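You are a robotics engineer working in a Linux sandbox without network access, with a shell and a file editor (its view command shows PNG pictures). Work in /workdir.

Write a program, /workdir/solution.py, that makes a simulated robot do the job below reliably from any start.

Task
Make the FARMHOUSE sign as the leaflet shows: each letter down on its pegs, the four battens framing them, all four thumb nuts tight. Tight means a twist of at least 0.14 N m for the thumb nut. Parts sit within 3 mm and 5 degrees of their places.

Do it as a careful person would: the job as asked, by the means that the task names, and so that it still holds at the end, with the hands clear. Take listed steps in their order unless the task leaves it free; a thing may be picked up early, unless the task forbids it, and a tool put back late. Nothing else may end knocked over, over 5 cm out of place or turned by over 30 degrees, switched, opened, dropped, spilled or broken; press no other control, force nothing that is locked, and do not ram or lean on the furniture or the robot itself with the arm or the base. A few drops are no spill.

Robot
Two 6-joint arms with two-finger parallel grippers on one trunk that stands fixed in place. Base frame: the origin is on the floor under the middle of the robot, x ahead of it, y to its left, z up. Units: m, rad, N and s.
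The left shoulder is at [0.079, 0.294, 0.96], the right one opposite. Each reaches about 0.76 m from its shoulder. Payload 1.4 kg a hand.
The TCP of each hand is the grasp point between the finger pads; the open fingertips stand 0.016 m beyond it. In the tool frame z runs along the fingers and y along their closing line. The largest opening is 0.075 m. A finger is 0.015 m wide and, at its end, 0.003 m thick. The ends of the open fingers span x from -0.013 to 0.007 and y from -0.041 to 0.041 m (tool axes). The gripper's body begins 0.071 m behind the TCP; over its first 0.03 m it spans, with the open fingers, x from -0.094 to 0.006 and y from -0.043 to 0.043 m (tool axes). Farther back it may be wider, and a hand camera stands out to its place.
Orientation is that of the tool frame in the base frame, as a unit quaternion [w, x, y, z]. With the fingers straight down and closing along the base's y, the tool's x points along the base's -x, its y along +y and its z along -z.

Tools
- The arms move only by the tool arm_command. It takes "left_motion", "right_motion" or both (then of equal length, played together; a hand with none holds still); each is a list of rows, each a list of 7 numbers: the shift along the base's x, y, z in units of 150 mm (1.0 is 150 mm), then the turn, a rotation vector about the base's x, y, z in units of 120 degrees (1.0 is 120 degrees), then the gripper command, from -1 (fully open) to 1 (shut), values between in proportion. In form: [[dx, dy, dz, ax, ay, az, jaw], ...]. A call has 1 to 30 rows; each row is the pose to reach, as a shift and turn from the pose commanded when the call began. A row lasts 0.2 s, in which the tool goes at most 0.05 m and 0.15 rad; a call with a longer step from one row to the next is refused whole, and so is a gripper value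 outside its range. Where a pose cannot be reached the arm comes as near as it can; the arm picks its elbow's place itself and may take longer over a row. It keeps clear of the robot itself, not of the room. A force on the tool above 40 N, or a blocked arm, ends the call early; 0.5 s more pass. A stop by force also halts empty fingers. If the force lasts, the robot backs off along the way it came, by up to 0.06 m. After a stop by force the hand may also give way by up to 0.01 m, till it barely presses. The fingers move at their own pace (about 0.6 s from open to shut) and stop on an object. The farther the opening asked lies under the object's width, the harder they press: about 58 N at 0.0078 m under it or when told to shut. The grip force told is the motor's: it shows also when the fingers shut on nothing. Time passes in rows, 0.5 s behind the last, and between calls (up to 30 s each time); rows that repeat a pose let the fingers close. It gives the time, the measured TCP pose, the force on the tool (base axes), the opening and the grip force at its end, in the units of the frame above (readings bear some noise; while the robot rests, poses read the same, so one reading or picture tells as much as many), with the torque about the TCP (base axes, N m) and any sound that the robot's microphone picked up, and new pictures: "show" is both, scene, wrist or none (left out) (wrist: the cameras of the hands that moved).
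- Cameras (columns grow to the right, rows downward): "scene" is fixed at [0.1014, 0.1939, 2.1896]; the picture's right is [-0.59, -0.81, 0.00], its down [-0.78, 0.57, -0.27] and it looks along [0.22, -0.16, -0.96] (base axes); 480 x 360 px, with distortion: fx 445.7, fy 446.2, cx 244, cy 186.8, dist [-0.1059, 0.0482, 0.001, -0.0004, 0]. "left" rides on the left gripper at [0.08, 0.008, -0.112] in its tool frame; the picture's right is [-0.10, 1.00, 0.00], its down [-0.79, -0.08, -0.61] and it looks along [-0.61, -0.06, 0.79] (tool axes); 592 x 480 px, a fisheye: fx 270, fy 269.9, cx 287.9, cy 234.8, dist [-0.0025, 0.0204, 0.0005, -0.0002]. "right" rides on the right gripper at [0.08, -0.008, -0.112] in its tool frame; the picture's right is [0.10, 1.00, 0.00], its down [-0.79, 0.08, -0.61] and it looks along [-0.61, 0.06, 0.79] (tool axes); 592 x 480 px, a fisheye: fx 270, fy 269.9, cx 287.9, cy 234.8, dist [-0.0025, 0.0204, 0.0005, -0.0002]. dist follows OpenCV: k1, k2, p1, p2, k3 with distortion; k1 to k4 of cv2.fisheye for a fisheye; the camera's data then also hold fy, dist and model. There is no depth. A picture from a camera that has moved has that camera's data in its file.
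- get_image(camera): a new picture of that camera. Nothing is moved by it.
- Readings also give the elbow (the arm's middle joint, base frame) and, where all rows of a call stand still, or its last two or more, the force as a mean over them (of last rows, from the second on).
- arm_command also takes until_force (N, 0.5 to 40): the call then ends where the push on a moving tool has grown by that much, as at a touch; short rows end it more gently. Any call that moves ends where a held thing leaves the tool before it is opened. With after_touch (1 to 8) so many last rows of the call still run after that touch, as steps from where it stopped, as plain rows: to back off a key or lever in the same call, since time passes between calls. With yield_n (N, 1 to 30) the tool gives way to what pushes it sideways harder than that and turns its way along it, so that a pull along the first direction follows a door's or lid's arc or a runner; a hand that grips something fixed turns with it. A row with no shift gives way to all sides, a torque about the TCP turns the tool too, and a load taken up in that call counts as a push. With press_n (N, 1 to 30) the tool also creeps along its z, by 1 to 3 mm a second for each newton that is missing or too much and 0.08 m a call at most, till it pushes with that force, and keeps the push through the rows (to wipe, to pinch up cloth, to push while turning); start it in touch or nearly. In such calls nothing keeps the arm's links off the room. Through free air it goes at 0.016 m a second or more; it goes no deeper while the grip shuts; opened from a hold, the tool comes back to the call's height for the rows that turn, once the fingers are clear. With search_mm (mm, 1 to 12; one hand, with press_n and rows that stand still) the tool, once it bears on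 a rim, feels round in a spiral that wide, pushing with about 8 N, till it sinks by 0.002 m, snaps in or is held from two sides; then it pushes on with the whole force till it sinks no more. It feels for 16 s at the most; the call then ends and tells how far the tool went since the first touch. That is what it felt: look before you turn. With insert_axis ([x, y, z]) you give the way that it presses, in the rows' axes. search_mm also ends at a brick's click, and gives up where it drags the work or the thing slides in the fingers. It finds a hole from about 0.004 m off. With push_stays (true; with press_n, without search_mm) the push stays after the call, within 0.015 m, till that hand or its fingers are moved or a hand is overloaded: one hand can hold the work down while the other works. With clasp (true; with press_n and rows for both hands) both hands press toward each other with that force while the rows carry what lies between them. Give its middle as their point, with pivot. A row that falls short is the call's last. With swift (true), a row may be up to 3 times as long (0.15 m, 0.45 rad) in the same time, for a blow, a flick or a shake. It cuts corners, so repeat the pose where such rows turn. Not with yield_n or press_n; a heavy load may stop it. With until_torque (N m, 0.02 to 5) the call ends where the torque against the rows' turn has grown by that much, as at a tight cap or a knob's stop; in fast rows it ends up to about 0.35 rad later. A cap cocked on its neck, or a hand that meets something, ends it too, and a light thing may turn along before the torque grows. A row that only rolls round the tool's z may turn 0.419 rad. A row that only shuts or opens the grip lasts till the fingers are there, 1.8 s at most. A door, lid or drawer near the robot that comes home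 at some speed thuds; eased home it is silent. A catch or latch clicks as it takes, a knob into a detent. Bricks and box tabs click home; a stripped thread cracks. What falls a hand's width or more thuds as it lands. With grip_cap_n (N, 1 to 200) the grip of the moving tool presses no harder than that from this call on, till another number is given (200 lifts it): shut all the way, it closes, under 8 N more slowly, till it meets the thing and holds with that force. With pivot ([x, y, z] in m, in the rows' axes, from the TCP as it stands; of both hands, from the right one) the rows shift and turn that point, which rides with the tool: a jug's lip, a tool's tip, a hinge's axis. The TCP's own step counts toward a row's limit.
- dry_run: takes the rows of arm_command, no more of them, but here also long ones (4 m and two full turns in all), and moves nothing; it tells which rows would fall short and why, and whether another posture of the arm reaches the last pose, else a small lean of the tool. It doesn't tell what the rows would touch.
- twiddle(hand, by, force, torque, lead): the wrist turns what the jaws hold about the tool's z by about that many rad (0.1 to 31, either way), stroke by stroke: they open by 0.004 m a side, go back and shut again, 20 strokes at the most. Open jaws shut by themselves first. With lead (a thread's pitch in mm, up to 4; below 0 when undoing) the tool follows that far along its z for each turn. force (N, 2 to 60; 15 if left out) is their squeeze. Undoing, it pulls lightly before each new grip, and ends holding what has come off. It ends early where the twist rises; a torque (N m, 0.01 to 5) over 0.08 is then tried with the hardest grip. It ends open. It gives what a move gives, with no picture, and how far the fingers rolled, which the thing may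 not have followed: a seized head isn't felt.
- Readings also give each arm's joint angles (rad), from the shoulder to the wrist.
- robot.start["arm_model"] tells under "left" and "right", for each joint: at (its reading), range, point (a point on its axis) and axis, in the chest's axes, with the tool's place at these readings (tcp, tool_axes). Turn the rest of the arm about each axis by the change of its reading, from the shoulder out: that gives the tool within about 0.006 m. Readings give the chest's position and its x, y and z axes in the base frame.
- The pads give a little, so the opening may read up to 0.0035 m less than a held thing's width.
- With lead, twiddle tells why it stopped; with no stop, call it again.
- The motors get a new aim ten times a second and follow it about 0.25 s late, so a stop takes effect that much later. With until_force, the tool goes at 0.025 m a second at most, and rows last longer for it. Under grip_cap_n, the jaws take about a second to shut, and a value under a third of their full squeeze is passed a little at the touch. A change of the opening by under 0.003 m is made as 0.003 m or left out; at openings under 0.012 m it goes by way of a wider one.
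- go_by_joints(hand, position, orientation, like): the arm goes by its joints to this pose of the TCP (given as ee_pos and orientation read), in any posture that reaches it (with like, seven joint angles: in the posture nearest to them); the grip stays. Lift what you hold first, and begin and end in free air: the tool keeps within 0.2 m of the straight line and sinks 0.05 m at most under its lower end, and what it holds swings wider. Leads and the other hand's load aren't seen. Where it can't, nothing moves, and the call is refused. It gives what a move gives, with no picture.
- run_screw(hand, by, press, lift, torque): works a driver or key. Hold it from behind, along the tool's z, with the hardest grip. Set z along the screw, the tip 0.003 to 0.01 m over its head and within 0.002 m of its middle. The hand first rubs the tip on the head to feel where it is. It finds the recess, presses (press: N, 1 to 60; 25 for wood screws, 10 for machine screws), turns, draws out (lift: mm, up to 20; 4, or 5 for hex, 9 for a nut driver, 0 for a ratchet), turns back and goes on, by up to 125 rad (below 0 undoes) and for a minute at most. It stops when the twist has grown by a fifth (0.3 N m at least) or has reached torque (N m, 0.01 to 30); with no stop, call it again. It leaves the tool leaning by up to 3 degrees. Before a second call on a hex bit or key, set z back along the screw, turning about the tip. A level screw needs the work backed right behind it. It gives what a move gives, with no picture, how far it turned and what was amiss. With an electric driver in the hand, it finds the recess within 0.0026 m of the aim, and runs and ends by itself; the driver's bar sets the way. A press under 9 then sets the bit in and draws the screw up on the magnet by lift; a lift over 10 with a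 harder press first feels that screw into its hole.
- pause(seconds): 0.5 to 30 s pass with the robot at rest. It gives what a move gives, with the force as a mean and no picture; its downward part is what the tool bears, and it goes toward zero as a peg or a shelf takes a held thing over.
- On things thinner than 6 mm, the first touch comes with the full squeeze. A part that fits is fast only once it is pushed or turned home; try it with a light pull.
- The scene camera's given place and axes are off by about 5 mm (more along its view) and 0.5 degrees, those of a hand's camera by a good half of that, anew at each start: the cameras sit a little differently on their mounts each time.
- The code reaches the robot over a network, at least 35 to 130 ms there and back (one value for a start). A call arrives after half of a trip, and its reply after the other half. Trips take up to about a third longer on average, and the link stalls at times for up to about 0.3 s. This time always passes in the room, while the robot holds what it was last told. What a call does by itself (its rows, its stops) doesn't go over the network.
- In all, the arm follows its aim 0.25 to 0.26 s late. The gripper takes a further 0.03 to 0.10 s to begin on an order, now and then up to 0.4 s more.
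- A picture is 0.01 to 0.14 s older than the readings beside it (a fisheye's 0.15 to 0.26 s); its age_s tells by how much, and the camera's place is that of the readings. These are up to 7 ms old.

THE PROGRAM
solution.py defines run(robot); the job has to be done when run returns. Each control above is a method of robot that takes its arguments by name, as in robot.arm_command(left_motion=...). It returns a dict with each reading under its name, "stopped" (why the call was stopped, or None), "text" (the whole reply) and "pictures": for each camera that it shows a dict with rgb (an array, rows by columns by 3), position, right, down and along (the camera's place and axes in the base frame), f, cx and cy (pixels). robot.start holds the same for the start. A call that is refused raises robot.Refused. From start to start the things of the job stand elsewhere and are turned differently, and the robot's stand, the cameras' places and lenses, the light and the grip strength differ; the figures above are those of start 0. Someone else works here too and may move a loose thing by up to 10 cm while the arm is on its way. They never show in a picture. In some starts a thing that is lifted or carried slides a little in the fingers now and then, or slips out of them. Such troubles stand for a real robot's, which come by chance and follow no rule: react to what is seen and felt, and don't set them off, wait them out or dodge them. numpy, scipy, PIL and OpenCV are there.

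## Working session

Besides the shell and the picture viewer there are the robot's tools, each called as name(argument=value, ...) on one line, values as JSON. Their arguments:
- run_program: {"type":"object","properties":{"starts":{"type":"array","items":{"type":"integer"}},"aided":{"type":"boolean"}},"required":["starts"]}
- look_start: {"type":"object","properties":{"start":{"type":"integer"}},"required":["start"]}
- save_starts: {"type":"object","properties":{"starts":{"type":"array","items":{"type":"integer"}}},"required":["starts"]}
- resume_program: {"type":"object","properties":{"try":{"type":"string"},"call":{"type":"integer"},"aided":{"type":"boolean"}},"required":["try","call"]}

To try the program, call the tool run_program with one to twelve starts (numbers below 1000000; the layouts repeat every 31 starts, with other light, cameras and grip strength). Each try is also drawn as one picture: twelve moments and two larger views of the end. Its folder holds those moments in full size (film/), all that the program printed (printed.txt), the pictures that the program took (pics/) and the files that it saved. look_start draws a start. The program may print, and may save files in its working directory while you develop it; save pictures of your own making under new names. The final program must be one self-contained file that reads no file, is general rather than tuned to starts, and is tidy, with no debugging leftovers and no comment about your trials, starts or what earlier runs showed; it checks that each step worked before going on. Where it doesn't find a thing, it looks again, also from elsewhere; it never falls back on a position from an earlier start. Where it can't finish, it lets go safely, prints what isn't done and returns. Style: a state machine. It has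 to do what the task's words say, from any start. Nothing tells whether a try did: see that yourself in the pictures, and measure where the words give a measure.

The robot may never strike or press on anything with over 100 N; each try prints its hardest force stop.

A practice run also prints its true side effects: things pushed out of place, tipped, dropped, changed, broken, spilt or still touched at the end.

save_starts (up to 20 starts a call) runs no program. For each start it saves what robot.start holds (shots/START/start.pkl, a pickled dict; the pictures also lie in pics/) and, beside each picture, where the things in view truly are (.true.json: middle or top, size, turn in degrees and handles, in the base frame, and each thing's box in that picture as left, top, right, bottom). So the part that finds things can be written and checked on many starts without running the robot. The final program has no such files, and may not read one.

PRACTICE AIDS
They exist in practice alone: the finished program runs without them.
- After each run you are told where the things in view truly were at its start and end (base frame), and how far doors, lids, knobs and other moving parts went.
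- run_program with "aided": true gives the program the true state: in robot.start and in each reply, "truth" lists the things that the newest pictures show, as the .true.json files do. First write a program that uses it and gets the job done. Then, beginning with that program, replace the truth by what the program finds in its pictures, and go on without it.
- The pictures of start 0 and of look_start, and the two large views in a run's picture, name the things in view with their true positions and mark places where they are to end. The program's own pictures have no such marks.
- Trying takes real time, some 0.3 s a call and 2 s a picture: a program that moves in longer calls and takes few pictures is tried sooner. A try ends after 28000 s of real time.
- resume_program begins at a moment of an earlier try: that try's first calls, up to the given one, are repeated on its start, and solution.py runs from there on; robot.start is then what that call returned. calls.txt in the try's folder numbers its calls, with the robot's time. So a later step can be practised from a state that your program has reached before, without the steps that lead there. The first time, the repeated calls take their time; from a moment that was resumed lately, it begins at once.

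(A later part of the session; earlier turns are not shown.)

```bash
cd /workdir; sed -n 331,600p src/p8_job.py
```

```text
        return False

    def at_tips(self):
        """The tools' poses with the holes at the tips of their pins."""
        return self.tools_for(shift(z=ENGAGE[self.plan.part.shape.kind]) @ self.plan.goal)

    def press_on(self, arms, beyond=0.0):
        """Lowers the holes onto the tips and presses lightly."""
        over, paths = self.at_tips(), {}
        for arm in arms:
            drop = min(over[arm][2, 3] - arm.tool[2, 3], -0.5 * MM) - beyond
            rate = arm.rates(self.holes(self.plan.part.pose).mean(0))[2, 1]
            paths[arm] = (list(np.linspace(arm.joints, arm.joints + np.eye(6)[1] * drop / rate, 4)[1:])
                          if len(over) == 1 else arm.line(arm.tool, shift(z=drop) @ arm.tool, 0.002))
        self.body.follow(paths, push=PRESS)

    def all_pinned(self):
        """Notes the hands that have sunk below the tips."""
        self.pinned |= {arm for arm, tool in self.at_tips().items() if arm.tool[2, 3] < tool[2, 3] - 4.5 * MM}
        return len(self.pinned) == len(self.grasps)

    def insert(self):
        """Presses the holes onto their pins; a letter that stands on the tips is stirred."""
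        shape = self.plan.part.shape
        self.press_on([arm for arm in self.grasps if arm not in self.pinned])
        if isinstance(shape, Batten):
            return self.rub
        for force in (1.5, 2.2):
            if not self.all_pinned():
                self.body.stir(*self.grasps, force, 0.12 * force)
        return self.seat if self.all_pinned() else self.retry

    def rub(self):
        """Sweeps a batten across its studs' tips while shaking it lengthwise, harder till it slides and drops on."""
        over, axes = self.at_tips(), self.plan.goal[:3, :2]
        pressing = {arm: arm.slack + arm.strain(np.r_[PRESS, 0, 0, 0]) * (arm not in self.pinned) for arm in over}
        bases = {arm: np.where([0, 1, 1, 0, 0, 0], arm.command, pressing[arm]) for arm in over}
        sizes, middles = {arm: np.array([2.2, 2.0]) for arm in over}, {arm: np.zeros(2) for arm in over}
        for count in range(7):
            if self.all_pinned():
                break
            way, commands = (-1) ** (count + self.attempts), {arm: [] for arm in over}
            for left in np.linspace(1, 0, 21)[1:]:
                twist = 0.25 * np.sin(7 * np.pi * left) * (len(over) == 1)
                for arm, (along, across) in sizes.items():
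                    force = middles[arm] + way * np.array([along * np.cos(5 * np.pi * left), across - 1.3 * left])
                    force[1] *= arm not in self.pinned
                    commands[arm].append(bases[arm] + arm.strain(np.r_[axes @ force, 0, 0, twist]))
            self.body.send({arm: own + own[-1:] for arm, own in commands.items()})
            for arm, tool in over.items():
                lack = (2.5 + 0.3 * count) * np.array([0.8, 1]) - way * (arm.tool - tool)[:3, 3] @ axes / MM
                sizes[arm] = np.clip(sizes[arm] + 0.13 * lack, 0.8, (3, 3.6))
                middles[arm] = middles[arm] + 0.04 * way * lack
        if count:
            self.body.send({arm: [base] * 2 for arm, base in bases.items()})
        return self.retry if not self.all_pinned() else self.seat if len(over) == 1 else self.interlock

    def seat(self):
        """Pushes a part down along its pins, and eases it where it catches."""
        (arm, home), = self.tools_for(self.plan.goal).items()
        for force in (0, 2, 3.2):
            if force:
                self.body.move({arm: shift(z=2 * MM) @ arm.tool}, 0.003, push=PRESS / 2)
                self.body.stir(arm, force, 0)
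            self.body.move({arm: home}, 0.004, push=PRESS)
            if arm.tool[2, 3] < home[2, 3] + 4 * MM:
                return self.release
        self.pinned = set()
        return self.retry

    def interlock(self):
        """Pushes a long batten down between the short ones, bearing aside so that its laps clear their steps."""
        home, outward = self.tools_for(self.plan.goal), np.sign(self.plan.goal[1, 3])
        for along, across in ((0, 1.5), (0, 2.5), (2, 1.5), (-2, 1.5), (0, -1), (3, 2.5), (-3, 2.5)):
            self.body.move(home, 0.004, push=PRESS, bearing=(along, outward * across, 0))
            if all(arm.tool[2, 3] < tool[2, 3] + 4 * MM for arm, tool in home.items()):
                return self.release
            self.body.relax(home)
            self.body.move({arm: shift(z=3 * MM) @ arm.tool for arm in home}, 0.003, free=False)
        self.pinned = set()
        return self.retry

    def engage(self):
        """Sets the nut over its stud. Where it comes to stand on the tip, that tells how it sits in the fingers."""
        cell, part = self.cell, self.plan.part
        (arm,) = self.grasps
        self.press_on([arm], 2 * MM)
        for force in (0, min(1.5 + 0.3 * self.attempts, 3)):
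            if force:
                self.body.stir(arm, force, 0)
            view = cell.locate(part, [arm], IN_HAND)[arm]
            if not view.tied:
                raise Trouble("the board does not show where it should be")
            miss = part.pose[:3, 3] - self.plan.place[:3, 3]
            if miss[2] < ENGAGE["nut"] - 2.5 * MM or self.pinned:
                self.grasps = {arm: inverse(cell.held[arm]) @ view.to_arm}
                return self.start_thread if norm(miss[:2]) < 4 * MM or self.pinned else self.retry
        if miss[2] > ENGAGE["nut"] - 0.8 * MM:
            sight = part.pose[:3, 3] - view.eye
            depth = max(ENGAGE["nut"] - miss[2], -8 * MM)
            cell.held[arm] = inverse(view.tool) @ shift(*(sight * depth / sight[2])) @ part.pose
        return self.retry

    def start_thread(self):
        """Gives the nut a first turn under a light push."""
        cell, plan = self.cell, self.plan
        (arm, grasp), = self.grasps.items()
        path = self.planner.swing(arm, plan.place, grasp, arm.tool[2, 3] - 3 * MM, NUT_YAW)
        self.body.follow({arm: path[::-1]}, free=False)
        self.body.relax([arm])
        plan.part.pose, plan.part.place, plan.part.failures = plan.place, plan.place, 0
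        cell.held, cell.load = {}, None
        return self.run_down

    def strokes(self, arm, part, turns, squeeze):
        """Turns a nut stroke by stroke, with a grip so light that it slips once the nut is seated."""
        path = self.planner.stroke(arm, part)
        for _ in range(max(round(turns * 2 * np.pi / max(path[-1][5] - path[0][5], 1)), 1)):
            self.body.stroke(arm, path, STROKE_OPENING, squeeze)
            if arm.opening < NUT.WIDTH - 5 * MM:
                raise Trouble("the thumb nut slipped out of the fingers")
        self.body.jaws({arm: STROKE_OPENING})
        return path

    def run_down(self):
        """Runs the nut down to just above the batten, so that the frame stays level for the other nuts."""
        (arm,) = self.grasps
        self.strokes(arm, self.plan.part, LOOSE_TURNS, 15)
        self.body.move({arm: shift(z=HOVER) @ arm.tool}, 0.01)
        self.cell.calibration.loosen_board(1 * MM)
        return self.choose

    def tighten(self):
        """Runs the next nut home and tightens it; each is gone over again once the others are tight."""
        loose = [part for part in self.table.parts if part.shape is NUT and part.rounds < 2 and part.failures <= MOST_FAILURES]
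        if not loose:
            return self.finish
        part = min(loose, key=lambda part: (part.rounds, part.place[0, 3] * (-1) ** part.rounds))
        self.plan = Plan(part, {}, part.place, part.place, 0)
        arm = max(self.cell.arms, key=lambda arm: arm.outward * part.place[0, 3])
        path, may_be_seated = self.planner.stroke(arm, part), part.rounds or part.failures
        start = arm.tool_at(path[:5][-1 if may_be_seated else 0])
        self.cell.travel({arm: shift(z=HOVER) @ start})
        self.body.jaws({arm: STROKE_OPENING})
        self.body.move({arm: start @ self.cell.see(arm).to_arm}, 0.007)
        for turns in (0 if may_be_seated else 1.9, 0.7, 1.3, 2):
            if turns:
                self.body.follow({arm: path[:1]}, free=False)
                path = self.strokes(arm, part, turns, 25)
                self.body.follow({arm: path[:5]}, free=False)
            if self.wrench(arm, part, max(-arm.twist, 0.11) + TWIST):
                part.rounds += 1
                break
        else:
            part.failures += 3
        self.body.move({arm: shift(z=HOVER) @ arm.tool}, 0.01)
        self.cell.calibration.loosen_board(1 * MM)
        return self.tighten

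    def wrench(self, arm, part, twist):
        """Turns a nut on with the hardest grip, in small steps; True if the wrist comes to bear that twist."""
        self.body.jaws({arm: 0.0})
        if arm.opening < NUT.WIDTH - 5 * MM:
            raise Lost(part) if part.failures > 3 else Trouble("the fingers missed the thumb nut")
        start, step = arm.q[5], 0.035
        while arm.twist < twist and start - arm.q[5] < 1.1 and step < 0.2:
            before = arm.q[5]
            turning = np.linalg.solve(arm.rates(part.place[:3, 3]), [0, 0, 0, 0, 0, -step])
            self.body.send({arm: [arm.command + turning] * 2})
            step = 0.035 + (before - arm.q[5]) * (1.5 if arm.twist < twist - TWIST / 2 else 0.6)
        reached = arm.twist >= twist
        self.body.relax([arm])
        self.body.jaws({arm: STROKE_OPENING})
        return reached

    def retry(self):
        """Lifts the holes that have not gone on back over the tips."""
        loose = {arm: shift(z=12 * MM) @ tool for arm, tool in self.at_tips().items() if arm not in self.pinned}
        self.body.move(loose, 0.005, free=False)
        self.attempts += 1
        if self.attempts > 7:
            raise Trouble(f"the {self.plan.part.shape.name} does not go onto its pins")
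        return self.align

    def release(self):
        """Lets go and draws the hands up."""
        cell, arms = self.cell, list(self.cell.held)
        self.body.relax(arms)
        self.body.jaws({arm: min(arm.opening + 8 * MM, FULL_OPENING) for arm in arms})
        cell.load.pose = self.plan.goal
        cell.load, cell.held = None, {}
        self.body.move({arm: shift(z=HOVER) @ arm.tool for arm in arms}, 0.01)
        return self.check

    def check(self):
        """Measures where the part has come to lie."""
        part, goal = self.plan.part, self.plan.goal
        part.failures += self.plan.place is None
        if part.shape is NUT:
            part.pose, part.inspected, part.laid_axis = resting(NUT, goal), False, goal[:3, 2]
            return self.choose
        on_studs = self.plan.place is not None and isinstance(part.shape, Batten)
        self.cell.locate(part, self.plan.holds, ON_STUDS if on_studs else LYING)
        self.cell.calibration.loosen_board(0.5 * MM)
        if self.plan.place is not None:
            if norm((self.holes(part.pose) - self.holes(goal)) * [1, 1, 0.6], axis=1).max() > (2.5 + on_studs) * MM:
                raise Trouble(f"the {part.shape.name} is not down on its place")
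            part.pose, part.place = goal, self.plan.place
        return self.choose

    def recover(self):
        """Frees the hands after a step that did not work."""
        cell = self.cell
        if self.plan:
            self.plan.part.failures += 1
            self.planner.tried += [(arm.side, aim) for arm, aim in self.aims.items()]
        self.aims = {}
        if cell.held and min(arm.opening for arm in cell.held) > 8 * MM:
            return self.put_back if self.origins else self.set_down
        return self.let_go

    def put_back(self):
        """Takes a part that is still in the fingers back to where it was picked up."""
        origins, self.origins = self.origins, {}
        self.body.move({arm: shift(z=HOVER) @ arm.tool for arm in origins}, 0.01, free=False)
        if len(origins) == 1:
            self.cell.travel({arm: shift(z=20 * MM) @ tool for arm, tool in origins.items()})
        else:
            self.body.move({arm: shift(z=HOVER + 20 * MM) @ tool for arm, tool in origins.items()}, free=False)
        self.body.move({arm: shift(z=-2 * MM) @ tool for arm, tool in origins.items()}, 0.004, free=False)
        return self.let_go

    def set_down(self):
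        """Lowers a part that cannot be taken back onto whatever lies under it."""
        cell = self.cell
        held, cell.held = cell.held, {}
        drop = MAT_Z - min(apply(arm.tool @ grasp, cell.load.shape.rim)[:, 2].min() for arm, grasp in held.items())
        self.body.move({arm: shift(z=drop) @ arm.tool for arm in held}, 0.005, free=False)
        return self.let_go

    def let_go(self):
        """Opens the fingers and draws the hands up; what they held has to be found again."""
        cell = self.cell
        busy = [arm for arm in cell.arms if arm not in cell.parked]
        if cell.load:
            cell.load.pose = frame(at=np.mean([arm.tool[:3, 3] for arm in busy], 0))
            cell.load.forget()
        cell.load, cell.held = None, {}
        for arm in busy:
            if arm.jaw > 0.9:
                self.body.relax([arm])
                self.body.jaws({arm: min(arm.opening + 10 * MM, FULL_OPENING)})
        for arm in busy:
            if arm.tool[2, 3] < 60 * MM:
                self.body.move({arm: shift(z=HOVER) @ arm.tool})
        return self.choose

    def finish(self):
        """Clears the hands and tells what is not done."""
        for arm in self.cell.arms:
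            self.cell.park(arm)
        left = [part.shape.name for part in self.table.parts if part.place is None or part.shape is NUT and not part.rounds]
        print("Not done: " + ", ".join(left) if left else "The sign is finished.")
        return None


def run(robot):
    job = Job(robot)
    job.run(job.wake)
```

```bash
cd /workdir; cat src/p3_view.py src/p4_find.py
```

```text
# ---------------------------------------------------------------- pictures

def sample(image, pixels):
    grid = pixels.astype(np.float32).reshape(len(pixels), -1, 2)
    values = cv2.remap(image, grid[..., 0], grid[..., 1], cv2.INTER_CUBIC)
    return values.reshape(pixels.shape[:-1] + image.shape[2:])


class Fit:
    """A pose found in a picture, with the share of its edges that agree and their number."""

    def __init__(self, pose, share=0.0, count=0, information=None, closeness=0.0):
        self.pose, self.share, self.count, self.information = pose, share, count, information
        self.closeness = closeness

    @property
    def merit(self):
        """Edges that agree, less twice those that do not."""
        return self.count * (3 - 2 / max(self.share, 0.01))


class View:
    """A picture of a hand camera, with the pose of the tool that carries the camera."""

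    def __init__(self, picture, tool, mount, opening, gains):
        self.lens = picture
        self.tool, self.mount, self.opening = tool, mount, opening
        self.rgb = cv2.GaussianBlur(np.asarray(picture["rgb"], np.float32), (0, 0), 0.6) * np.float32(gains)
        self.level = cv2.GaussianBlur(self.rgb.mean(2), (0, 0), 1.5) + 15

    @property
    def camera(self):
        return self.tool @ self.mount

    @property
    def eye(self):
        return self.camera[:3, 3]

    def project(self, points):
        """Pixels of points in the camera's frame."""
        k = self.lens["dist"]
        off = np.hypot(points[..., 0], points[..., 1]) + 1e-12
        angle = np.arctan2(off, points[..., 2])
        a2 = angle * angle
        scale = angle * (1 + a2 * (k[0] + a2 * (k[1] + a2 * (k[2] + a2 * k[3])))) / off
        return np.stack([points[..., 0] * scale * self.lens["f"] + self.lens["cx"],
                         points[..., 1] * scale * self.lens["fy"] + self.lens["cy"]], -1)

    def pixels(self, points):
        return self.project(apply(inverse(self.camera), points))

    def inside(self, pixels, margin=4):
        rows, columns = self.rgb.shape[:2]
        u, v = pixels[..., 0], pixels[..., 1]
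        return ((u > margin) & (u < columns - margin) & (v > margin) & (v < rows - margin)
                & (np.hypot(u - self.lens["cx"], v - self.lens["cy"]) < 1.11 * self.lens["f"] - margin))

    def past_fingers(self, points, margin=0.01):
        """Which points, in the tool's frame, the hand does not hide."""
        eye = self.mount[:3, 3]

        def bearing(p):
            d = p - eye
            return np.arctan2(-d[..., 0], d[..., 2]), d[..., 1] / (np.hypot(d[..., 0], d[..., 2]) + 1e-9)

        ahead, across = bearing(points)
        free = ahead < 50 * DEG
        for sign in (1, -1):
            lines = [bearing((line * MM + [0, self.opening / 2, 0]) * [1, sign, 1])
                     for line in (FINGER_BACK, FINGER_PAD, FINGER_BACK * [1, 0, 1])]
            spans = np.array([np.interp(ahead, *line) for line in lines])
            beyond = np.maximum(sign * points[..., 1], sign * eye[1]) > self.opening / 2 - 2 * MM
            free &= ~(beyond & (ahead > lines[0][0][0] - margin) & (across > spans.min(0) - margin)
                      & (across < spans.max(0) + margin))
        return free

    def shows(self, points, solids=()):
        """Which points lie in the picture, hidden neither by the hand nor by (shape, pose) solids."""
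        seen = self.inside(self.pixels(points)) & self.past_fingers(apply(inverse(self.tool), points))
        for shape, pose in solids:
            which = np.flatnonzero(seen)
            start, eye = apply(inverse(pose), points[which]), apply(inverse(pose), self.eye)
            way = unit(eye - start)
            reach = shape.radius + shape.height
            near = norm(np.cross(start, way), axis=1) < reach
            which, start, way = which[near], start[near], way[near]
            rise = np.where(np.abs(way[:, 2]) < 0.2, 0.2, way[:, 2])
            heights = np.linspace(-0.5, 0.5, 9) * shape.height
            along = np.maximum((heights - start[:, 2:]) / rise[:, None], 0)
            seen[which] = shape.gap(start[:, None] + along[..., None] * way[:, None]).min(1) > 1.5 * MM
        return seen

    def visible_edges(self, edges, pose, solids=()):
        """The edges of a thing at a pose that are in sight; edges is a function of the eye's place."""
        own = edges(apply(inverse(pose), self.eye))
        return own[self.shows(apply(pose, own[:, :3]), solids)]

    def search(self, edges, X, reach):
        """Looks across each edge, at X in the camera's frame, for the step in its channel."""
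        points = apply(X, edges[:, :3])
        at = self.project(points)
        along = unit(self.project(points + 1e-4 * edges[:, 3:6] @ X[:3, :3].T) - at)
        across = np.c_[-along[:, 1], along[:, 0]]
        steps = np.arange(-reach - 1.5, reach + 1.6, 0.5)
        lines = at[:, None] + steps[None, :, None] * across[:, None]
        colours = sum(sample(self.rgb, lines + offset * along[:, None]) for offset in (-1, 0, 1)) / 3
        change, steps = colours[:, 4:] - colours[:, :-4], steps[2:-2]
        channels = edges[:, 6].astype(int)
        slope = np.einsum("nsc,nc->ns", change, CHANNELS[channels])
        slope[channels == ANY] = norm(change[channels == ANY] @ ANY_CHANGE.T, axis=2)
        peak = (slope[:, 1:-1] >= slope[:, :-2]) & (slope[:, 1:-1] >= slope[:, 2:])
        merit = np.where(peak, slope[:, 1:-1], 0) * np.exp(-0.5 * (steps[1:-1] / reach) ** 2)
        best, row = merit.argmax(1) + 1, np.arange(len(edges))
        a, b, c = slope[row, best - 1], slope[row, best], slope[row, best + 1]
        offset = steps[best] + np.clip(0.25 * (a - c) / np.minimum(a - 2 * b + c, -1e-6), -0.5, 0.5)
        found = at + offset[:, None] * across
        contrast = b / np.maximum(sample(self.level, found[:, None])[:, 0], 15)
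        weight = np.clip(contrast / 0.12, 0, 1) * (contrast > 0.04) * peak[row, best - 1] * self.inside(found)
        return found, across, weight

    def align(self, edges, X, prior, reaches, start=None):
        """Moves edges from X in the camera's frame onto the picture; prior weighs the move."""
        pose = X if start is None else start
        if len(edges) < 8:
            return Fit(pose, information=np.zeros((6, 6)))
        points = edges[:, :3]
        families = edges[:, 6:7] == np.unique(edges[:, 6])
        swell = np.zeros(families.shape[1])
        stiffness = np.diag(np.r_[np.zeros(6), np.full(len(swell), 4.0)])
        stiffness[:6, :6] = prior
        for reach in reaches:
            found, across, weight = self.search(edges, pose, reach)
            for step in range(3):
                seen = apply(pose, points)
                at = self.project(seen)
                slopes = np.stack([((self.project(seen + 1e-5 * axis) - at) * across).sum(1) / 1e-5
                                   for axis in pose[:3, :3].T], 1)
                J = np.c_[slopes, np.cross(points, slopes), families]
                error = ((found - at) * across).sum(1) - families @ swell
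                spread = max(0.4, 0.35 * reach * 0.65 ** step)
                w = weight / (1 + (error / spread) ** 2) ** 1.5 / max(0.7, spread) ** 2
                H = J.T @ (J * w[:, None])
                d = np.linalg.solve(H + stiffness, J.T @ (w * error) - stiffness @ np.r_[six(inverse(X) @ pose), swell])
                pose, swell = pose @ small(d), swell + d[6:]
        agree = (np.abs(error) < 0.9) & (weight > 0)
        information = H[:6, :6] - H[:6, 6:] @ np.linalg.solve((H + stiffness)[6:, 6:], H[6:, :6])
        return Fit(pose, agree.mean(), int(agree.sum()), information, np.mean(weight / (1 + (error / 0.5) ** 2)))

    def fit(self, edges, pose, spread, reaches, solids=(), start=None):
        """Fits edges near a pose; spread is its doubt, in its own axes."""
        to_camera = inverse(self.camera)
        prior = np.diag(1 / np.square(spread))
        fit = Fit(pose if start is None else start)
        for part in (reaches[:-2], reaches[-2:]):
            if len(part):
                shown = self.visible_edges(edges, fit.pose, solids)
                fit = self.align(shown, to_camera @ pose, prior, part, to_camera @ fit.pose)
                fit.pose = self.camera @ fit.pose
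        return fit

    def from_above(self, xs, ys, z):
        """The picture laid onto a level grid, and where that grid is in sight."""
        x, y = np.meshgrid(xs, ys)
        points = np.stack([x, y, np.full_like(x, z)], -1)
        pixels = self.pixels(points)
        seen = self.inside(pixels) & self.past_fingers(apply(inverse(self.tool), points), 0.02)
        return sample(self.rgb, pixels), seen


# ---------------------------------------------------------------- finding the parts

CELL = 2 * MM
LYING = np.array([8 * MM, 8 * MM, 8 * MM, 0.25, 0.25, 0.25])
LYING_LONG = np.array([8 * MM, 8 * MM, 3 * MM, 0.1, 0.008, 0.05])
TEMPLATES = {}


def ramp(value, low, high):
    return np.clip((value - low) / (high - low), 0, 1)


def level_grid(view, z, around, reach):
    """The picture from above on a grid of CELL, with its axes and where it is in sight."""
    steps = np.arange(-round(reach / CELL) * 2, round(reach / CELL) * 2) * CELL / 2
    rgb, seen = view.from_above(around[0] + steps, around[1] + steps, z)
    size = (len(steps) // 2,) * 2
    seen = cv2.resize(seen.astype(np.float32), size, interpolation=cv2.INTER_AREA) > 0.9
    steps = steps[::2] + CELL / 4
    return np.maximum(cv2.resize(rgb, size, interpolation=cv2.INTER_AREA), 0), seen, around[0] + steps, around[1] + steps


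def templates(shape):
    """The inward directions along a shape's top outline, at every turn."""
    if shape.name not in TEMPLATES:
        edges = np.vstack([edges_along(at_height(loop, 0), TIN, 1.0, 0.0) for loop in shape.loops])
        half = int(shape.radius / CELL) + 2
        TEMPLATES[shape.name] = []
        for yaw in np.arange(0, 180 if shape.symmetric else 360, 10) * DEG:
            turned = moved(edges, flat(0, 0, 0, yaw))
            cells = np.rint(turned[:, :2] / CELL).astype(int) + half
            image = np.zeros((2 * half + 1, 2 * half + 1, 2), np.float32)
            np.add.at(image, (cells[:, 1], cells[:, 0]), np.c_[-turned[:, 4], turned[:, 3]] / len(edges))
            TEMPLATES[shape.name].append((yaw, image))
    return TEMPLATES[shape.name]


def peaks(score, count, apart, least):
    score = score.copy()
    for _ in range(count):
        _, best, _, (column, row) = cv2.minMaxLoc(score)
        if best < least:
            return
        yield row, column
        cv2.circle(score, (column, row), apart, 0, -1)


def fit_lying(view, shape, pose, solids=()):
    """Fits a part that lies about level at a pose, or leans over an edge there."""
    pixel = norm(view.eye - pose[:3, 3]) / view.lens["f"]
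    wide = float(np.clip(4 * MM / pixel, 4, 9))
    reaches = (wide, wide * 0.7, 3, 2, 2)
    best = view.fit(shape.edges, pose, LYING_LONG if shape is LONG else LYING, reaches, solids)
    if 0.4 < best.share < 0.88 and shape is not LONG:
        for angle in np.arange(0, 360, 60) * DEG:
            leaning = pose @ small([0, 0, 0, 0.3 * np.cos(angle), 0.3 * np.sin(angle), 0])
            fit = view.fit(shape.edges, pose, LYING, reaches, solids, start=leaning)
            if fit.count > best.count + 2:
                best = fit
    return best


def find_letters(view, names, mat, around, reach, tries=2):
    """Yields (name, fit) for what looks like one of these letters, lying face up."""
    top = mat + LETTER_HEIGHT * MM - 2 * MM
    rgb, seen, xs, ys = level_grid(view, top, around, reach)
    r, g, b = cv2.split(rgb + 10)
    tin = ramp(b / g, 0.88, 1.0) * ramp(r / g, 0.82, 0.94) * ramp(r / g, 1.45, 1.25) * ramp(b, 35, 70) * seen
    image = cv2.GaussianBlur(np.log(b) + 0.5 * tin.astype(np.float32), (0, 0), 0.8)
    slope = np.dstack([cv2.Sobel(image, -1, 1, 0), cv2.Sobel(image, -1, 0, 1)]) / 8
    slope *= cv2.erode(seen.astype(np.uint8), np.ones((3, 3)))[..., None] / (norm(slope, axis=2, keepdims=True) + 0.05)
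    likely = cv2.blur(tin, (21, 21)) > 0.12
    if not likely.any():
        return
    left, upper, width, height = cv2.boundingRect(likely.astype(np.uint8))
    for name in names:
        shape = LETTERS[name]
        half = len(templates(shape)[0][1]) // 2
        window = np.pad(slope, ((half, half), (half, half), (0, 0)))[upper:upper + height + 2 * half,
                                                                    left:left + width + 2 * half]
        scores = np.array([cv2.matchTemplate(window, image, cv2.TM_CCORR) for _, image in templates(shape)])
        scores *= likely[upper:upper + height, left:left + width]
        for row, column in peaks(scores.max(0), tries, 12, 0.28):
            yaw = templates(shape)[scores[:, row, column].argmax()][0]
            pose = flat(xs[left + column], ys[upper + row], top - shape.height / 2, yaw)
            fit = fit_lying(view, shape, pose)
            if fit.share > 0.6 and fit.count > 0.45 * shape.size:
                yield name, fit


def find_battens(view, shape, mat, around, reach, yaws):
    """Yields fits for what looks like a batten of this shape, turned by one of the yaws."""
    middle = mat + shape.height / 2
    rgb, seen, xs, ys = level_grid(view, middle, around, reach)
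    r, g, _ = cv2.split(rgb + 5)
    orange = ((2 * ramp(r / g, 1.18, 1.34) - 1) * seen).astype(np.float32)
    if (orange > 0.5).sum() < 300:
        return
    length = round(2 * shape.outline[:, 0].max() / CELL)
    margin = length // 2
    orange = np.pad(orange, margin)
    centre = (len(orange) - 1) / 2

    def total(image, along, across):
        return cv2.boxFilter(image, -1, (along, across), normalize=False, borderType=cv2.BORDER_CONSTANT)

    best, best_yaw = np.zeros_like(orange), np.zeros_like(orange)
    for yaw in yaws:
        spin = cv2.getRotationMatrix2D((centre, centre), yaw / DEG, 1)
        turned = cv2.warpAffine(orange, spin, orange.shape)
        caps = total(turned, length + 24, 7) - total(turned, length + 6, 7)
        sides = total(turned, length, 29) - total(turned, length, 23)
        score = (total(turned, length - 4, 7) - 2 * caps - 0.5 * sides) / 7
        score = cv2.warpAffine(score, spin, orange.shape, flags=cv2.WARP_INVERSE_MAP)
        best_yaw[score > best] = yaw
        best = np.maximum(best, score)
    for _ in range(3):
        _, score, _, (column, row) = cv2.minMaxLoc(best)
        if score < (100 if shape is SHORT else 170):
            return
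        pose = flat(xs[0] + (column - margin) * CELL, ys[0] + (row - margin) * CELL, middle, best_yaw[row, column])
        span = 2 * margin * pose[:2, 0]
        cv2.line(best, np.int32([column, row] - span), np.int32([column, row] + span), 0, 25)
        fit = max((fit_lying(view, shape, pose @ shift(slide * MM)) for slide in (0, -6, 6)), key=lambda f: f.count)
        if fit.share > 0.6 and holes_seen(view, shape, fit.pose):
            yield fit


def holes_seen(view, shape, pose):
    """How many of a batten's holes show as dark spots where they should."""
    seen = 0
    for x, y in shape.holes / MM:
        spots = at_height([(x, y)] + arc(x, y, 6.5, 0, 360, 8)[:-1], shape.lap_top)
        spots = apply(pose, spots * MM)
        if view.shows(spots).all():
            red = sample(view.rgb, view.pixels(spots)[:, None])[:, 0, 0]
            seen += red[0] < 0.8 * np.median(red[1:])
    return seen


def fit_nut(view, pose, solids=(), reaches=(8, 5, 3, 2, 2)):
    """Fits a nut that lies about as at a pose."""
    rolls = 0.15 if 20 * DEG < tilt_of(pose) < 160 * DEG else 0.01
    level = frame(at=pose[:3, 3])
    turned = inverse(level) @ pose
    fit = view.fit(lambda eye: moved(NUT.edges(eye @ turned[:3, :3]), turned), level,
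                   [7 * MM, 7 * MM, 1.8 * MM, 0.02, 0.02, rolls], reaches, solids)
    fit.pose = fit.pose @ turned
    return fit


def fit_nut_nearby(view, pose, solids=()):
    """Fits a nut at a pose or at the darkest round spot near it; its top may shine, so also above that spot."""
    centre = pose[:3, 3]
    ahead = unit(view.eye - centre)
    right = unit(np.cross(UP, ahead) + 1e-9)
    steps, above = np.arange(-34, 35) * MM, np.cross(ahead, right)
    points = centre + steps[:, None] * right + steps[:, None, None] * above
    radii = np.hypot(*np.mgrid[-15:16, -15:16])
    around, within = np.abs(radii - 14) < 1.5, radii < 9.5
    score = cv2.matchTemplate(np.log(np.maximum(sample(view.level, view.pixels(points)), 15)),
                              np.float32(around / around.sum() - within / within.sum()), cv2.TM_CCORR)
    column, row = cv2.minMaxLoc(score)[3]
    spots = points[row + 15, column + 15] + np.outer([0, 3 * MM, 6 * MM], above)
    spots += (spots - view.eye) * (centre[2] - spots[:, 2:]) / (spots - view.eye)[:, 2:]
    return max((fit_nut(view, frame(pose[:3, :3], at), solids, (6, 4, 3, 2, 2)) for at in (centre, *spots)),
               key=lambda fit: fit.closeness)


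def fit_nut_all_ways(view, centre, solids=()):
    """Fits a nut near a point in each of the ways in which it can lie."""
    centre = fit_nut_nearby(view, frame(at=centre), solids).pose[:3, 3]
    return [fit_nut(view, frame(turn(UP * yaw) @ turn([0, tilt, 0]), centre), solids, (5, 3, 2, 2))
            for tilt in NUT.TILTS for yaw in ([0] if tilt in (0, np.pi) else np.arange(0, 360, 20) * DEG)]


def nut_likeness(view, fit):
    """How well a fit explains a nut: its outline is close, and each of its faces is evenly shaded."""
    rings = [view.pixels(apply(fit.pose, ring * MM)) for ring in NUT.rings]
    corner = np.vstack(rings).min(0) - 3
    columns, rows = (np.vstack(rings).max(0) + 3 - corner).astype(int)
    grid = np.dstack(np.meshgrid(np.arange(columns), np.arange(rows)))
    shade = np.log(np.maximum(sample(view.rgb, grid + corner).mean(2), 0) + 15)
    faces = [rings[:1], rings[1:2]] + [rings[index:index + 2] for index in range(1, 5)] + [rings[5:]]
    labels = np.zeros((rows, columns), np.uint8)
    for label, face in list(enumerate(faces, 1))[::1 if apply(inverse(fit.pose), view.eye)[2] > 0 else -1]:
        cv2.fillConvexPoly(labels, cv2.convexHull(np.int32((np.vstack(face) - corner) * 16)), label, shift=4)
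    inner = cv2.erode(labels, np.ones((7, 7))) > 0
    terms = (labels[inner][:, None] == np.arange(1, 8))[:, :, None] * np.c_[grid[inner], np.ones(inner.sum())][:, None]
    terms = terms.reshape(-1, 21)
    rest = shade[inner] - terms @ np.linalg.lstsq(terms, shade[inner], rcond=None)[0]
    return fit.closeness - 0.3 * np.log(np.sqrt(np.sum(rest ** 2) / (inner.sum() + 1)) + 0.01)


def find_nuts(view, mat, around, reach):
    """Yields fits for round black things of a nut's size."""
    rgb, seen, xs, ys = level_grid(view, mat + 6 * MM, around, reach)
    r, g, b = cv2.split(rgb + 5)
    ground = ((b < 0.95 * g) & (r < 1.3 * g) & (g > 60) & seen).astype(np.float32)
    ground_near = cv2.blur(ground, (25, 25))
    level = cv2.blur(g * ground, (25, 25)) / (ground_near + 1e-3)
    dark = (np.maximum(r, g) < np.where((r > 0.93 * g) & (b > 0.86 * g), 0.8, 0.55) * level) & seen & (ground_near > 0.3)
    dark = cv2.morphologyEx(dark.astype(np.uint8), cv2.MORPH_OPEN, cv2.getStructuringElement(cv2.MORPH_ELLIPSE, (7, 7)))
    _, _, stats, centres = cv2.connectedComponentsWithStats(dark)
    for (*_, area), (column, row) in zip(stats[1:], centres[1:]):
        if 50 < area < 330:
            pose = resting(NUT, shift(xs[0] + column * CELL, ys[0] + row * CELL, mat + 6 * MM), view.eye)
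            fit = fit_nut(view, pose)
            if 0.35 < fit.share < 0.8:
                fit = max(fit_nut_all_ways(view, pose[:3, 3]), key=lambda fit: fit.share)
            if fit.share > 0.6 and fit.count > 20:
                yield fit


def fit_board(view, doubt, reaches, solids=(), landmarks=()):
    """Fits the tool's pose to the board and to (shape, pose) landmarks on it.

    The doubt is the covariance of that pose in the tool's axes.
    """
    def edges(eye):
        return np.vstack([board_edges(eye), post_edges(PEGS, PEG_RADIUS, 4 * MM, 11 * MM, BRASS, eye),
                          post_edges(STUDS, STUD_RADIUS, 3 * MM, 26 * MM, ANY, eye)])

    rows = [view.visible_edges(edges, np.eye(4), solids)]
    for shape, pose in landmarks:
        others = [solid for solid in solids if solid[1] is not pose]
        rows.append(moved(view.visible_edges(shape.edges, pose, others)[::2], pose))
    fit = view.align(moved(np.vstack(rows), inverse(view.tool)), inverse(view.mount), np.linalg.inv(doubt), reaches)
    fit.pose = view.tool @ inverse(view.mount @ fit.pose)
    return fit


def find_board(view, height):
    """The board's pose from its dark shape on the mat and its print, or None; the view is in the base frame."""
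    cell = 4 * MM
    along, across = np.arange(-0.6, 0.6, cell), np.arange(-0.3, 0.3, cell)
    middle = np.array([view.eye[0] + 0.15, 0])
    width, length = round(BOARD_WIDTH * MM / cell), round(BOARD_LENGTH * MM / cell)
    rgb, seen = view.from_above(middle[0] + across, middle[1] + along, height)
    r, g, _ = cv2.split(np.maximum(rgb, 1))
    dark = (ramp(g / np.percentile(g[seen], 70), 0.75, 0.5) * ramp(r / g, 1.9, 1.6) - 0.5) * seen
    maps = np.dstack([dark, ramp(r / g, 1.1, 1.0) * ramp(g, 40, 70) * seen]).astype(np.float32)
    yaws, scores = np.arange(-12, 13, 2) * DEG, []
    for yaw in yaws:
        spin = cv2.getRotationMatrix2D((len(across) / 2, len(along) / 2), yaw / DEG, 1)
        turned = cv2.warpAffine(maps, spin, dark.shape[::-1])
        inner = cv2.boxFilter(turned, -1, (width, length), normalize=False)
        ring = cv2.boxFilter(turned, -1, (width + 8, length + 16), normalize=False) - inner
        scores.append(inner[..., 0] - inner[..., 1] + ring[..., 1] - ring[..., 0])
    scores = np.array(scores)
    loose = np.array([0.03, 0.03, 0.01, 0.04, 0.04, 0.1])
    for row, column in peaks(scores.max(0), 3, width // 2, 1):
        yaw = yaws[scores[:, row, column].argmax()]
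        guess = flat(*(middle + turn(UP * yaw)[:2, :2] @ [across[column], along[row]]), height, yaw - np.pi / 2)
        for slide in (0, 12, -12, 24, -24, 36, -36, 48, -48, 60, -60):
            fit = view.fit(board_rim, guess @ shift(slide * MM), loose, (8, 8, 8, 5, 3))
            fit = view.fit(board_edges, fit.pose, loose, (8, 6, 4, 2, 2))
            if fit.share > 0.8 and fit.count > 300:
                return fit.pose
    return None


def colour_gains(view):
    """Gains that give the mat beside the board its usual colour, or None."""
    spots = [(x, y) for x in np.arange(-0.3, 0.3, 0.01) for y in (-0.085, -0.078, 0.078)]
    spots = at_height(spots, MAT_Z)
    spots = spots[view.shows(spots)]
    if len(spots) < 30:
        return None
    colours = sample(view.rgb, view.pixels(spots)[:, None])[:, 0] + 1
    return np.array([0.8, 1, 0.89]) / np.median(colours / colours[:, 1:2], axis=0)
```

```bash
cd /workdir; grep -n "class Batten" -A75 src/p2_shapes.py; grep -n "^SHORT\|^LONG\|^MAT\|FINGER_" src/p2_shapes.py; cat dev/harness.py dev/ed.py dev/show.py dev/bh1.py
```

```text
193:class Batten(Shape):
194-    """A batten with a half lap and a hole at each end; the lap is its lower or its upper half."""
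195-
196-    def __init__(self, name, length, lap_below, grips):
197-        end, half, top = length / 2, BATTEN_WIDTH / 2, BATTEN_HEIGHT / 2
198-        holes = [(-end + half, 0), (end - half, 0)]
199-        super().__init__(name, name, [box(length, BATTEN_WIDTH)], BATTEN_HEIGHT, holes, grips, symmetric=True)
200-        self.lap_top = 0.0 if lap_below else top
201-        up, step = (1 if lap_below else -1), end - BATTEN_WIDTH
202-        self.blocks = np.array([[(-step, -half, -top), (step, half, top)],
203-                                [(-end, -half, self.lap_top - top), (end, half, self.lap_top)]]) * MM
204-        profile = np.array([(-end, 0, -top), (end, 0, -top), (end, 0, 0), (step, 0, 0), (step, 0, top),
205-                            (-step, 0, top), (-step, 0, 0), (-end, 0, 0)])[::up] * [1, 1, up]
206-        across = np.array([0, 1.0, 0])
207-        normals = np.cross(across, unit(np.roll(profile, -1, 0) - profile))
208-        rows = []
209-        for a, b, normal, before in zip(profile, np.roll(profile, -1, 0), normals, np.roll(normals, 1, 0)):
210-            for start, stop, left, right in ((a - half * across, b - half * across, -across, normal),
211-                                             (b + half * across, a + half * across, across, normal),
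212-                                             (a + half * across, a - half * across, before, normal)):
213-                line = edges_along([start, stop], ORANGE, 2.0 if norm(stop - start) < 30 else 3.0, 1.5, closed=False)
214-                rows.append(np.c_[line, np.tile(np.r_[left, right], (len(line), 1))])
215-        self.corners = np.vstack(rows)
216-        self.bores = np.vstack([hole_edges(x, y, self.lap_top, DIM) for x, y in holes])
217-
218-    def crossed(self, points, ways):
219-        """Which rays from points on the surface pass through the batten."""
220-        low, high = self.blocks[:, None, 0] + 0.3 * MM, self.blocks[:, None, 1] - 0.3 * MM
221-        a, b = (low - points) / (ways + 1e-12), (high - points) / (ways + 1e-12)
222-        return (np.maximum(np.minimum(a, b).max(2), 0) < np.maximum(a, b).min(2)).any(0)
223-
224-    def edges(self, eye):
225-        """Outer edges where one face shows, and creases where a side shows below a top."""
226-        edges, left, right = self.corners[:, :7].copy(), self.corners[:, 7:10], self.corners[:, 10:]
227-        sight = unit(eye - edges[:, :3])
228-        on_left, on_right = (left * sight).sum(1), (right * sight).sum(1)
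229-        outer = (on_left * on_right < 0) & ~self.crossed(edges[:, :3], -sight)
230-        crease = (np.minimum(on_left, on_right) > 0.15) & (np.maximum(left[:, 2], right[:, 2]) > 0.5)
231-        edges[np.where(crease, right[:, 2] > 0.5, on_right > 0), 3:6] *= -1
232-        edges[crease, 6] = DIM
233-        edges = np.vstack([edges[outer | crease], self.bores])
234-        return edges[~self.crossed(edges[:, :3], unit(eye - edges[:, :3]))]
235-
236-    def close_edges(self, eye):
237-        edges = super().close_edges(eye)
238-        return edges[np.abs(edges[:, 0] - eye[0]) < 0.25]
239-
240-
241-SHORT = Batten("short batten", BOARD_WIDTH, True, [(0, 0, 90, BATTEN_WIDTH)])
242-LONG = Batten("long batten", BOARD_LENGTH, False, [(x, 0, 90, BATTEN_WIDTH) for x in (245, -245, 225, -225)])
243-
244-
245-class Nut(Shape):
246-    """A thumb nut: two round bodies, the knob and the collar. It can lie at each of the TILTS."""
247-
248-    # Radius and height as they show: against a bright ground, black looks smaller than it is.
249-    PROFILE = [(3, -8.4), (6.9, -8.4), (6.9, -3.7), (10.5, -3.7), (10.5, 5), (8.3, 8), (4, 8.5)]
250-    TILTS = np.array([0, 54, 90, 122, 180]) * DEG
251-    WIDTH = 21 * MM
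252-    # Between the fingers its outline shows it this much nearer than it is.
253-    NEARER = 2.2 * MM
254-
255-    def __init__(self):
256-        super().__init__("thumb nut", "nut", [arc(0, 0, 11, 0, 360, 16)[:-1]], 18.0, [(0, 0)], [])
257-        self.rings = [at_height(arc(0, 0, radius, 0, 360, 24)[:-1], z) for radius, z in self.PROFILE]
258-        self.bodies = [np.vstack(self.rings[3:]), np.vstack(self.rings[1:3])]
259-        self.rim = np.vstack(self.bodies)[::2] * 1.06 * MM
260-        self.bore = edges_along(self.rings[0][::-2], LIGHT, 1.0, 0.0)
261-
262-    def edges(self, eye):
263-        """The outline against what lies behind, and the bore if that shows."""
264-        ahead = unit(eye)
265-        right = unit(np.cross([0.36, 0.48, 0.8] if abs(ahead[2]) < 0.3 else [1, 0, 0], ahead))
266-        plane = np.array([right, np.cross(ahead, right)])
267-
268-        def on_plane(points):
98:MAT_HEIGHT = 8.0 * MM
99:MAT_Z = -BOARD_HEIGHT * MM
175:MAT = Shape("mat", "mat", [box(860, 340)], MAT_HEIGHT / MM, [], [])
176:MAT_PLACE = shift(0, 3 * MM, MAT_Z - MAT_HEIGHT / 2)
177:MAT_EDGE = MAT_PLACE[1, 3] + MAT.outline[:, 1].max()
241:SHORT = Batten("short batten", BOARD_WIDTH, True, [(0, 0, 90, BATTEN_WIDTH)])
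242:LONG = Batten("long batten", BOARD_LENGTH, False, [(x, 0, 90, BATTEN_WIDTH) for x in (245, -245, 225, -225)])
321:FINGER_BACK = np.array([(6.5, 2.0, 15.6), (6.5, 2.9, 12), (6.5, 4.9, 0), (6.5, 7, -12), (6.5, 12.9, -26),
323:FINGER_PAD = np.array([(4.5, 0, 16), (-4.5, 0, 16), (-8.5, 0, 13), (-21.5, 0.4, -0.5), (-35.5, 1.3, -16),
330:        for line, way in ((FINGER_BACK[:-1], -sign), (FINGER_PAD[:-1], sign)):
"""dev wrapper: logs, checkpoints, resume"""
import sys,os,io,traceback,copyreg
import dv
from dv import *
from rec import Rec
class Pk(pickle.Pickler):
    def persistent_id(s,o):
        if isinstance(o,Rec): return 'robot'
        if isinstance(o,Shape): return 'shape:'+o.name
        if isinstance(o,np.ndarray) and o.shape==(4,4):
            for sh,ps in PLACES.items():
                for i,p in enumerate(ps):
                    if p is o: return 'place:%s:%d'%(sh.name,i)
SH={s.name:s for s in list(PLACES)+[BOARD,MAT,PIN,STUD]}
def dumps(o): f=io.BytesIO();Pk(f).dump(o);return f.getvalue()
def loads(b,robot=None):
    class Un(pickle.Unpickler):
        def persistent_load(s,i):
            if i=='robot': return robot
            a=i.split(':');return SH[a[1]] if a[0]=='shape' else PLACES[SH[a[1]]][int(a[2])]
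    return Un(io.BytesIO(b)).load()
LOG=[];ST=['',None]
def note(*a):
    open('trace.txt','a').write(' '.join(str(x) for x in a)+'\n')
def mm(v,d=1): return '('+','.join('%.*f'%(d,x*1000) for x in np.ravel(v))+')'
def install(R):
    see0=Cell.see;meas0=Cell.measure;fb0=dv.fit_board;last={}
    def fb(*a,**k): last['f']=fb0(*a,**k);return last['f']
    dv.fit_board=fb
    def see(s,arm,*a,**k):
        before=arm.tool;v=see0(s,arm,*a,**k);f=last['f'];v.n=R.n
        LOG.append(dict(n=R.n,state=ST[0],side=arm.side,tool=v.tool,model=before,mount=arm.mount,gains=arm.gains,opening=arm.opening,q=arm.q,cmd=arm.command,board=s.calibration.board,tied=v.tied,fits=[],solids=[(a.name,b) for a,b in s.table.solids()]))
        note('  see',R.n,arm.side[0],'%.2f/%d'%(f.share,f.count),mm(f.pose[:3,3]-before[:3,3]),'o%.1f'%(arm.opening*1e3));return v
    def meas(s,view,part,pose,*a,**k):
        f=meas0(s,view,part,pose,*a,**k);LOG[-1]['fits'].append((part.shape.name,pose,f and f.pose));j=ST[1]
        if j.plan and part is j.plan.part:
            if f is None: note('    fit',part.shape.name,'none')
            else:
                ref=j.plan.goal if ST[0] in('align','check','insert','lay_down','engage') else pose
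                h=at_height(part.shape.holes,-part.shape.height/2);h=h[norm(apply(ref,h)-view.tool[:3,3],axis=1)<.25]
                note('    fit',part.shape.name,'%.2f/%d'%(f.share,f.count),*[mm(x) for x in apply(f.pose,h)-apply(ref,h)],'tilt%.1f'%(tilt_of(f.pose)/DEG))
        return f
    fo0=Body.follow
    def fo(s,paths,*a,**k):
        try: fo0(s,paths,*a,**k)
        finally:
            if ST[0] in('insert','lay_down','engage','start_thread','drag','seat','tighten','interlock','grip'): note('    move',R.n,*[mm(arm.tool[:3,3]-arm.tool_at(p[-1])[:3,3])+' F'+str(R.last[arm.side+'_force']) for arm,p in paths.items()])
    Body.follow=fo
    se0=Body.send
    def se(s,commands,*a,**k):
        try: se0(s,commands,*a,**k)
        finally:
            if ST[0]=='rub':
                j=ST[1];over=j.at_tips();ax=j.plan.goal[:3,:3]
                note('    rub',R.n,*['%s%s%s F%s'%(arm.side[0],'*' if arm in j.pinned else '',mm((arm.tool-over[arm])[:3,3]@ax),R.last[arm.side+'_force']) for arm in over])
    Body.send=se
    Cell.see=see;Cell.measure=meas
    import nh4;nh4.logways()
def find_checkpoint(robot,at):
    C=pickle.load(open('/workdir/runs/%s/ck.pkl'%at[0],'rb'));return at[1],C[at[1]][2],C[at[1]][3]
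def main(robot,stop=None,first=None,hook=None,at=None):
    R=Rec(robot);R.last=robot.start;install(R);CK={}
    if robot.start['t']>0:
        n,name,b=find_checkpoint(robot,at);job=loads(b,R);R.last=r0=R.pause(seconds=.5);R.n=n+1;state=getattr(job,first or name);print('resumed',n,name)
    else: job=Job(R);state=job.wake
    ST[1]=job;t0=time.time();dv.print=lambda *a:note('PRINT',*a)
    def wrapstate(name):
        f=getattr(Job,name)
        def g(s):
            ST[0]=name;r=R.last;CK[R.n]=(r['t'],list(r['left_joint angles'])+list(r['right_joint angles']),name,dumps(s))
            pl=s.plan;extra=''
            if name=='approach': extra='%s %s cost%.1f at%s yaw%.0f tilt%.0f '%(pl.part.shape.name,'stop' if pl.place is None else '',pl.cost,mm(pl.part.pose[:3,3],0),yaw_of(pl.part.pose)/DEG,tilt_of(pl.part.pose)/DEG)+' '.join('%s w%.0f o%.0f p%.0f l%.0f'%(a.side,h.width*1e3,h.opening*1e3,np.arcsin((pl.part.pose@h.coming)[2,0])/-DEG,np.arcsin((pl.part.pose@h.coming)[2,1])/DEG) for a,h in pl.holds.items())+(' to%s tilt%.0f'%(mm(pl.goal[:3,3],0),tilt_of(pl.goal)/DEG) if pl.place is None else '')
            note(name,R.n,'t%.0f'%r['t'],'rt%.0f'%(time.time()-t0),extra)
            if name=='choose': flush()
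            if stop and stop(s,name): return None
            try: return f(s)
            except Exception as e: note('!!',type(e).__name__,e,R.n);raise
        g.__name__=name;setattr(Job,name,g)
    def flush():
        pickle.dump(CK,open('ck.pkl','wb'));pickle.dump((LOG,R.calls),open('log.pkl','wb'))
    for name in dv.STATES if hasattr(dv,'STATES') else [k for k,f in vars(Job).items() if callable(f) and f.__code__.co_argcount==1 and not k.startswith('_') and k not in('at_tips','all_pinned') and 'return self.' in (__import__('inspect').getsource(f)) or k=='finish']: wrapstate(name)
    try:
        if hook: hook(job,R)
        else: job.run(getattr(job,state.__name__))
    finally:
        r=R.last;CK[R.n]=(r['t'],list(r['left_joint angles'])+list(r['right_joint angles']),'choose',dumps(job));flush()
        note('end',R.n,'board',job.cell.calibration.state[:4])
def sub(p,*pairs):
    import glob
    p=glob.glob('/workdir/src/'+p+'*')[0];s=open(p).read()
    for a,b in zip(pairs[::2],pairs[1::2]):
        if isinstance(a,tuple):
            assert s.count(a[0])==1,(p,a,s.count(a[0]));i=s.index(a[0]);j=s.index(a[1],i) if a[1] else len(s);s=s[:i]+b+s[j:]
        else:
            assert s.count(a)==1,(p,a,s.count(a));s=s.replace(a,b)
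    open(p,'w').write(s)
from dv import *
from harness import SH,mm
def load(run):
    d=sorted(glob.glob('/workdir/runs/'+run+'*'))[0];L,C=pickle.load(open(d+'/log.pkl','rb'));return d,{e['n']:e for e in L},{c[0]:c for c in C}
def view(run,n,cache={}):
    if run not in cache:
        d,L,C=load(run);fs=sorted(f for f in glob.glob(d+'/pics/*.png') if not os.path.basename(f).startswith('000'));fs.sort(key=lambda f:int(os.path.basename(f).split('_')[0]))
        ns=[k for k,c in sorted(C.items()) if c[1]=='get_image'];cache[run]=(d,L,dict(zip(ns,fs[-len(ns):])))
    d,L,F=cache[run];e=L[n];c=loadpic(F[n]);v=View(c,e['tool'],e['mount'],e['opening'],np.ones(3) if e['gains'] is None else e['gains']);return v,e
import os
def overlay(run,n,s=3,size=(480,400),at=(0,0,0.0),dots=True,g=0.7):
    v,e=view(run,n);it=[]
    for name,p0,p in e['fits'][-1:] if dots==1 else e['fits'] if dots else []:
        sh=SH[name];P=p if p is not None else p0
        ed=v.visible_edges(sh.close_edges,P);it.append((apply(P,ed[:,:3]),(0,255,0) if p is not None else (255,0,0)))
    im=draw(v,it,s,(apply(v.tool,np.array(at)),size) if size else None,g);cv2.putText(im,str(n),(5,20),0,.7,(255,255,0),2);return im
if __name__=='__main__':
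    ims=[];s=3;size=(480,400);dots=1;run=None;at=(0,0,0.);cols=4;g=.7
    for a in sys.argv[1:]:
        if '=' in a: exec(a)
        elif '_' in a: run=a
        else: ims.append(overlay(run,int(a),s,size,at,dots,g))
    save('o',tile(ims,min(cols,len(ims))))
from dv import *
import dv
def hook(job,R):
    dv.STEPS=('short batten','long batten')
    def tighten(s): return None
    Job.tighten=tighten
    job.run(job.wake)
```

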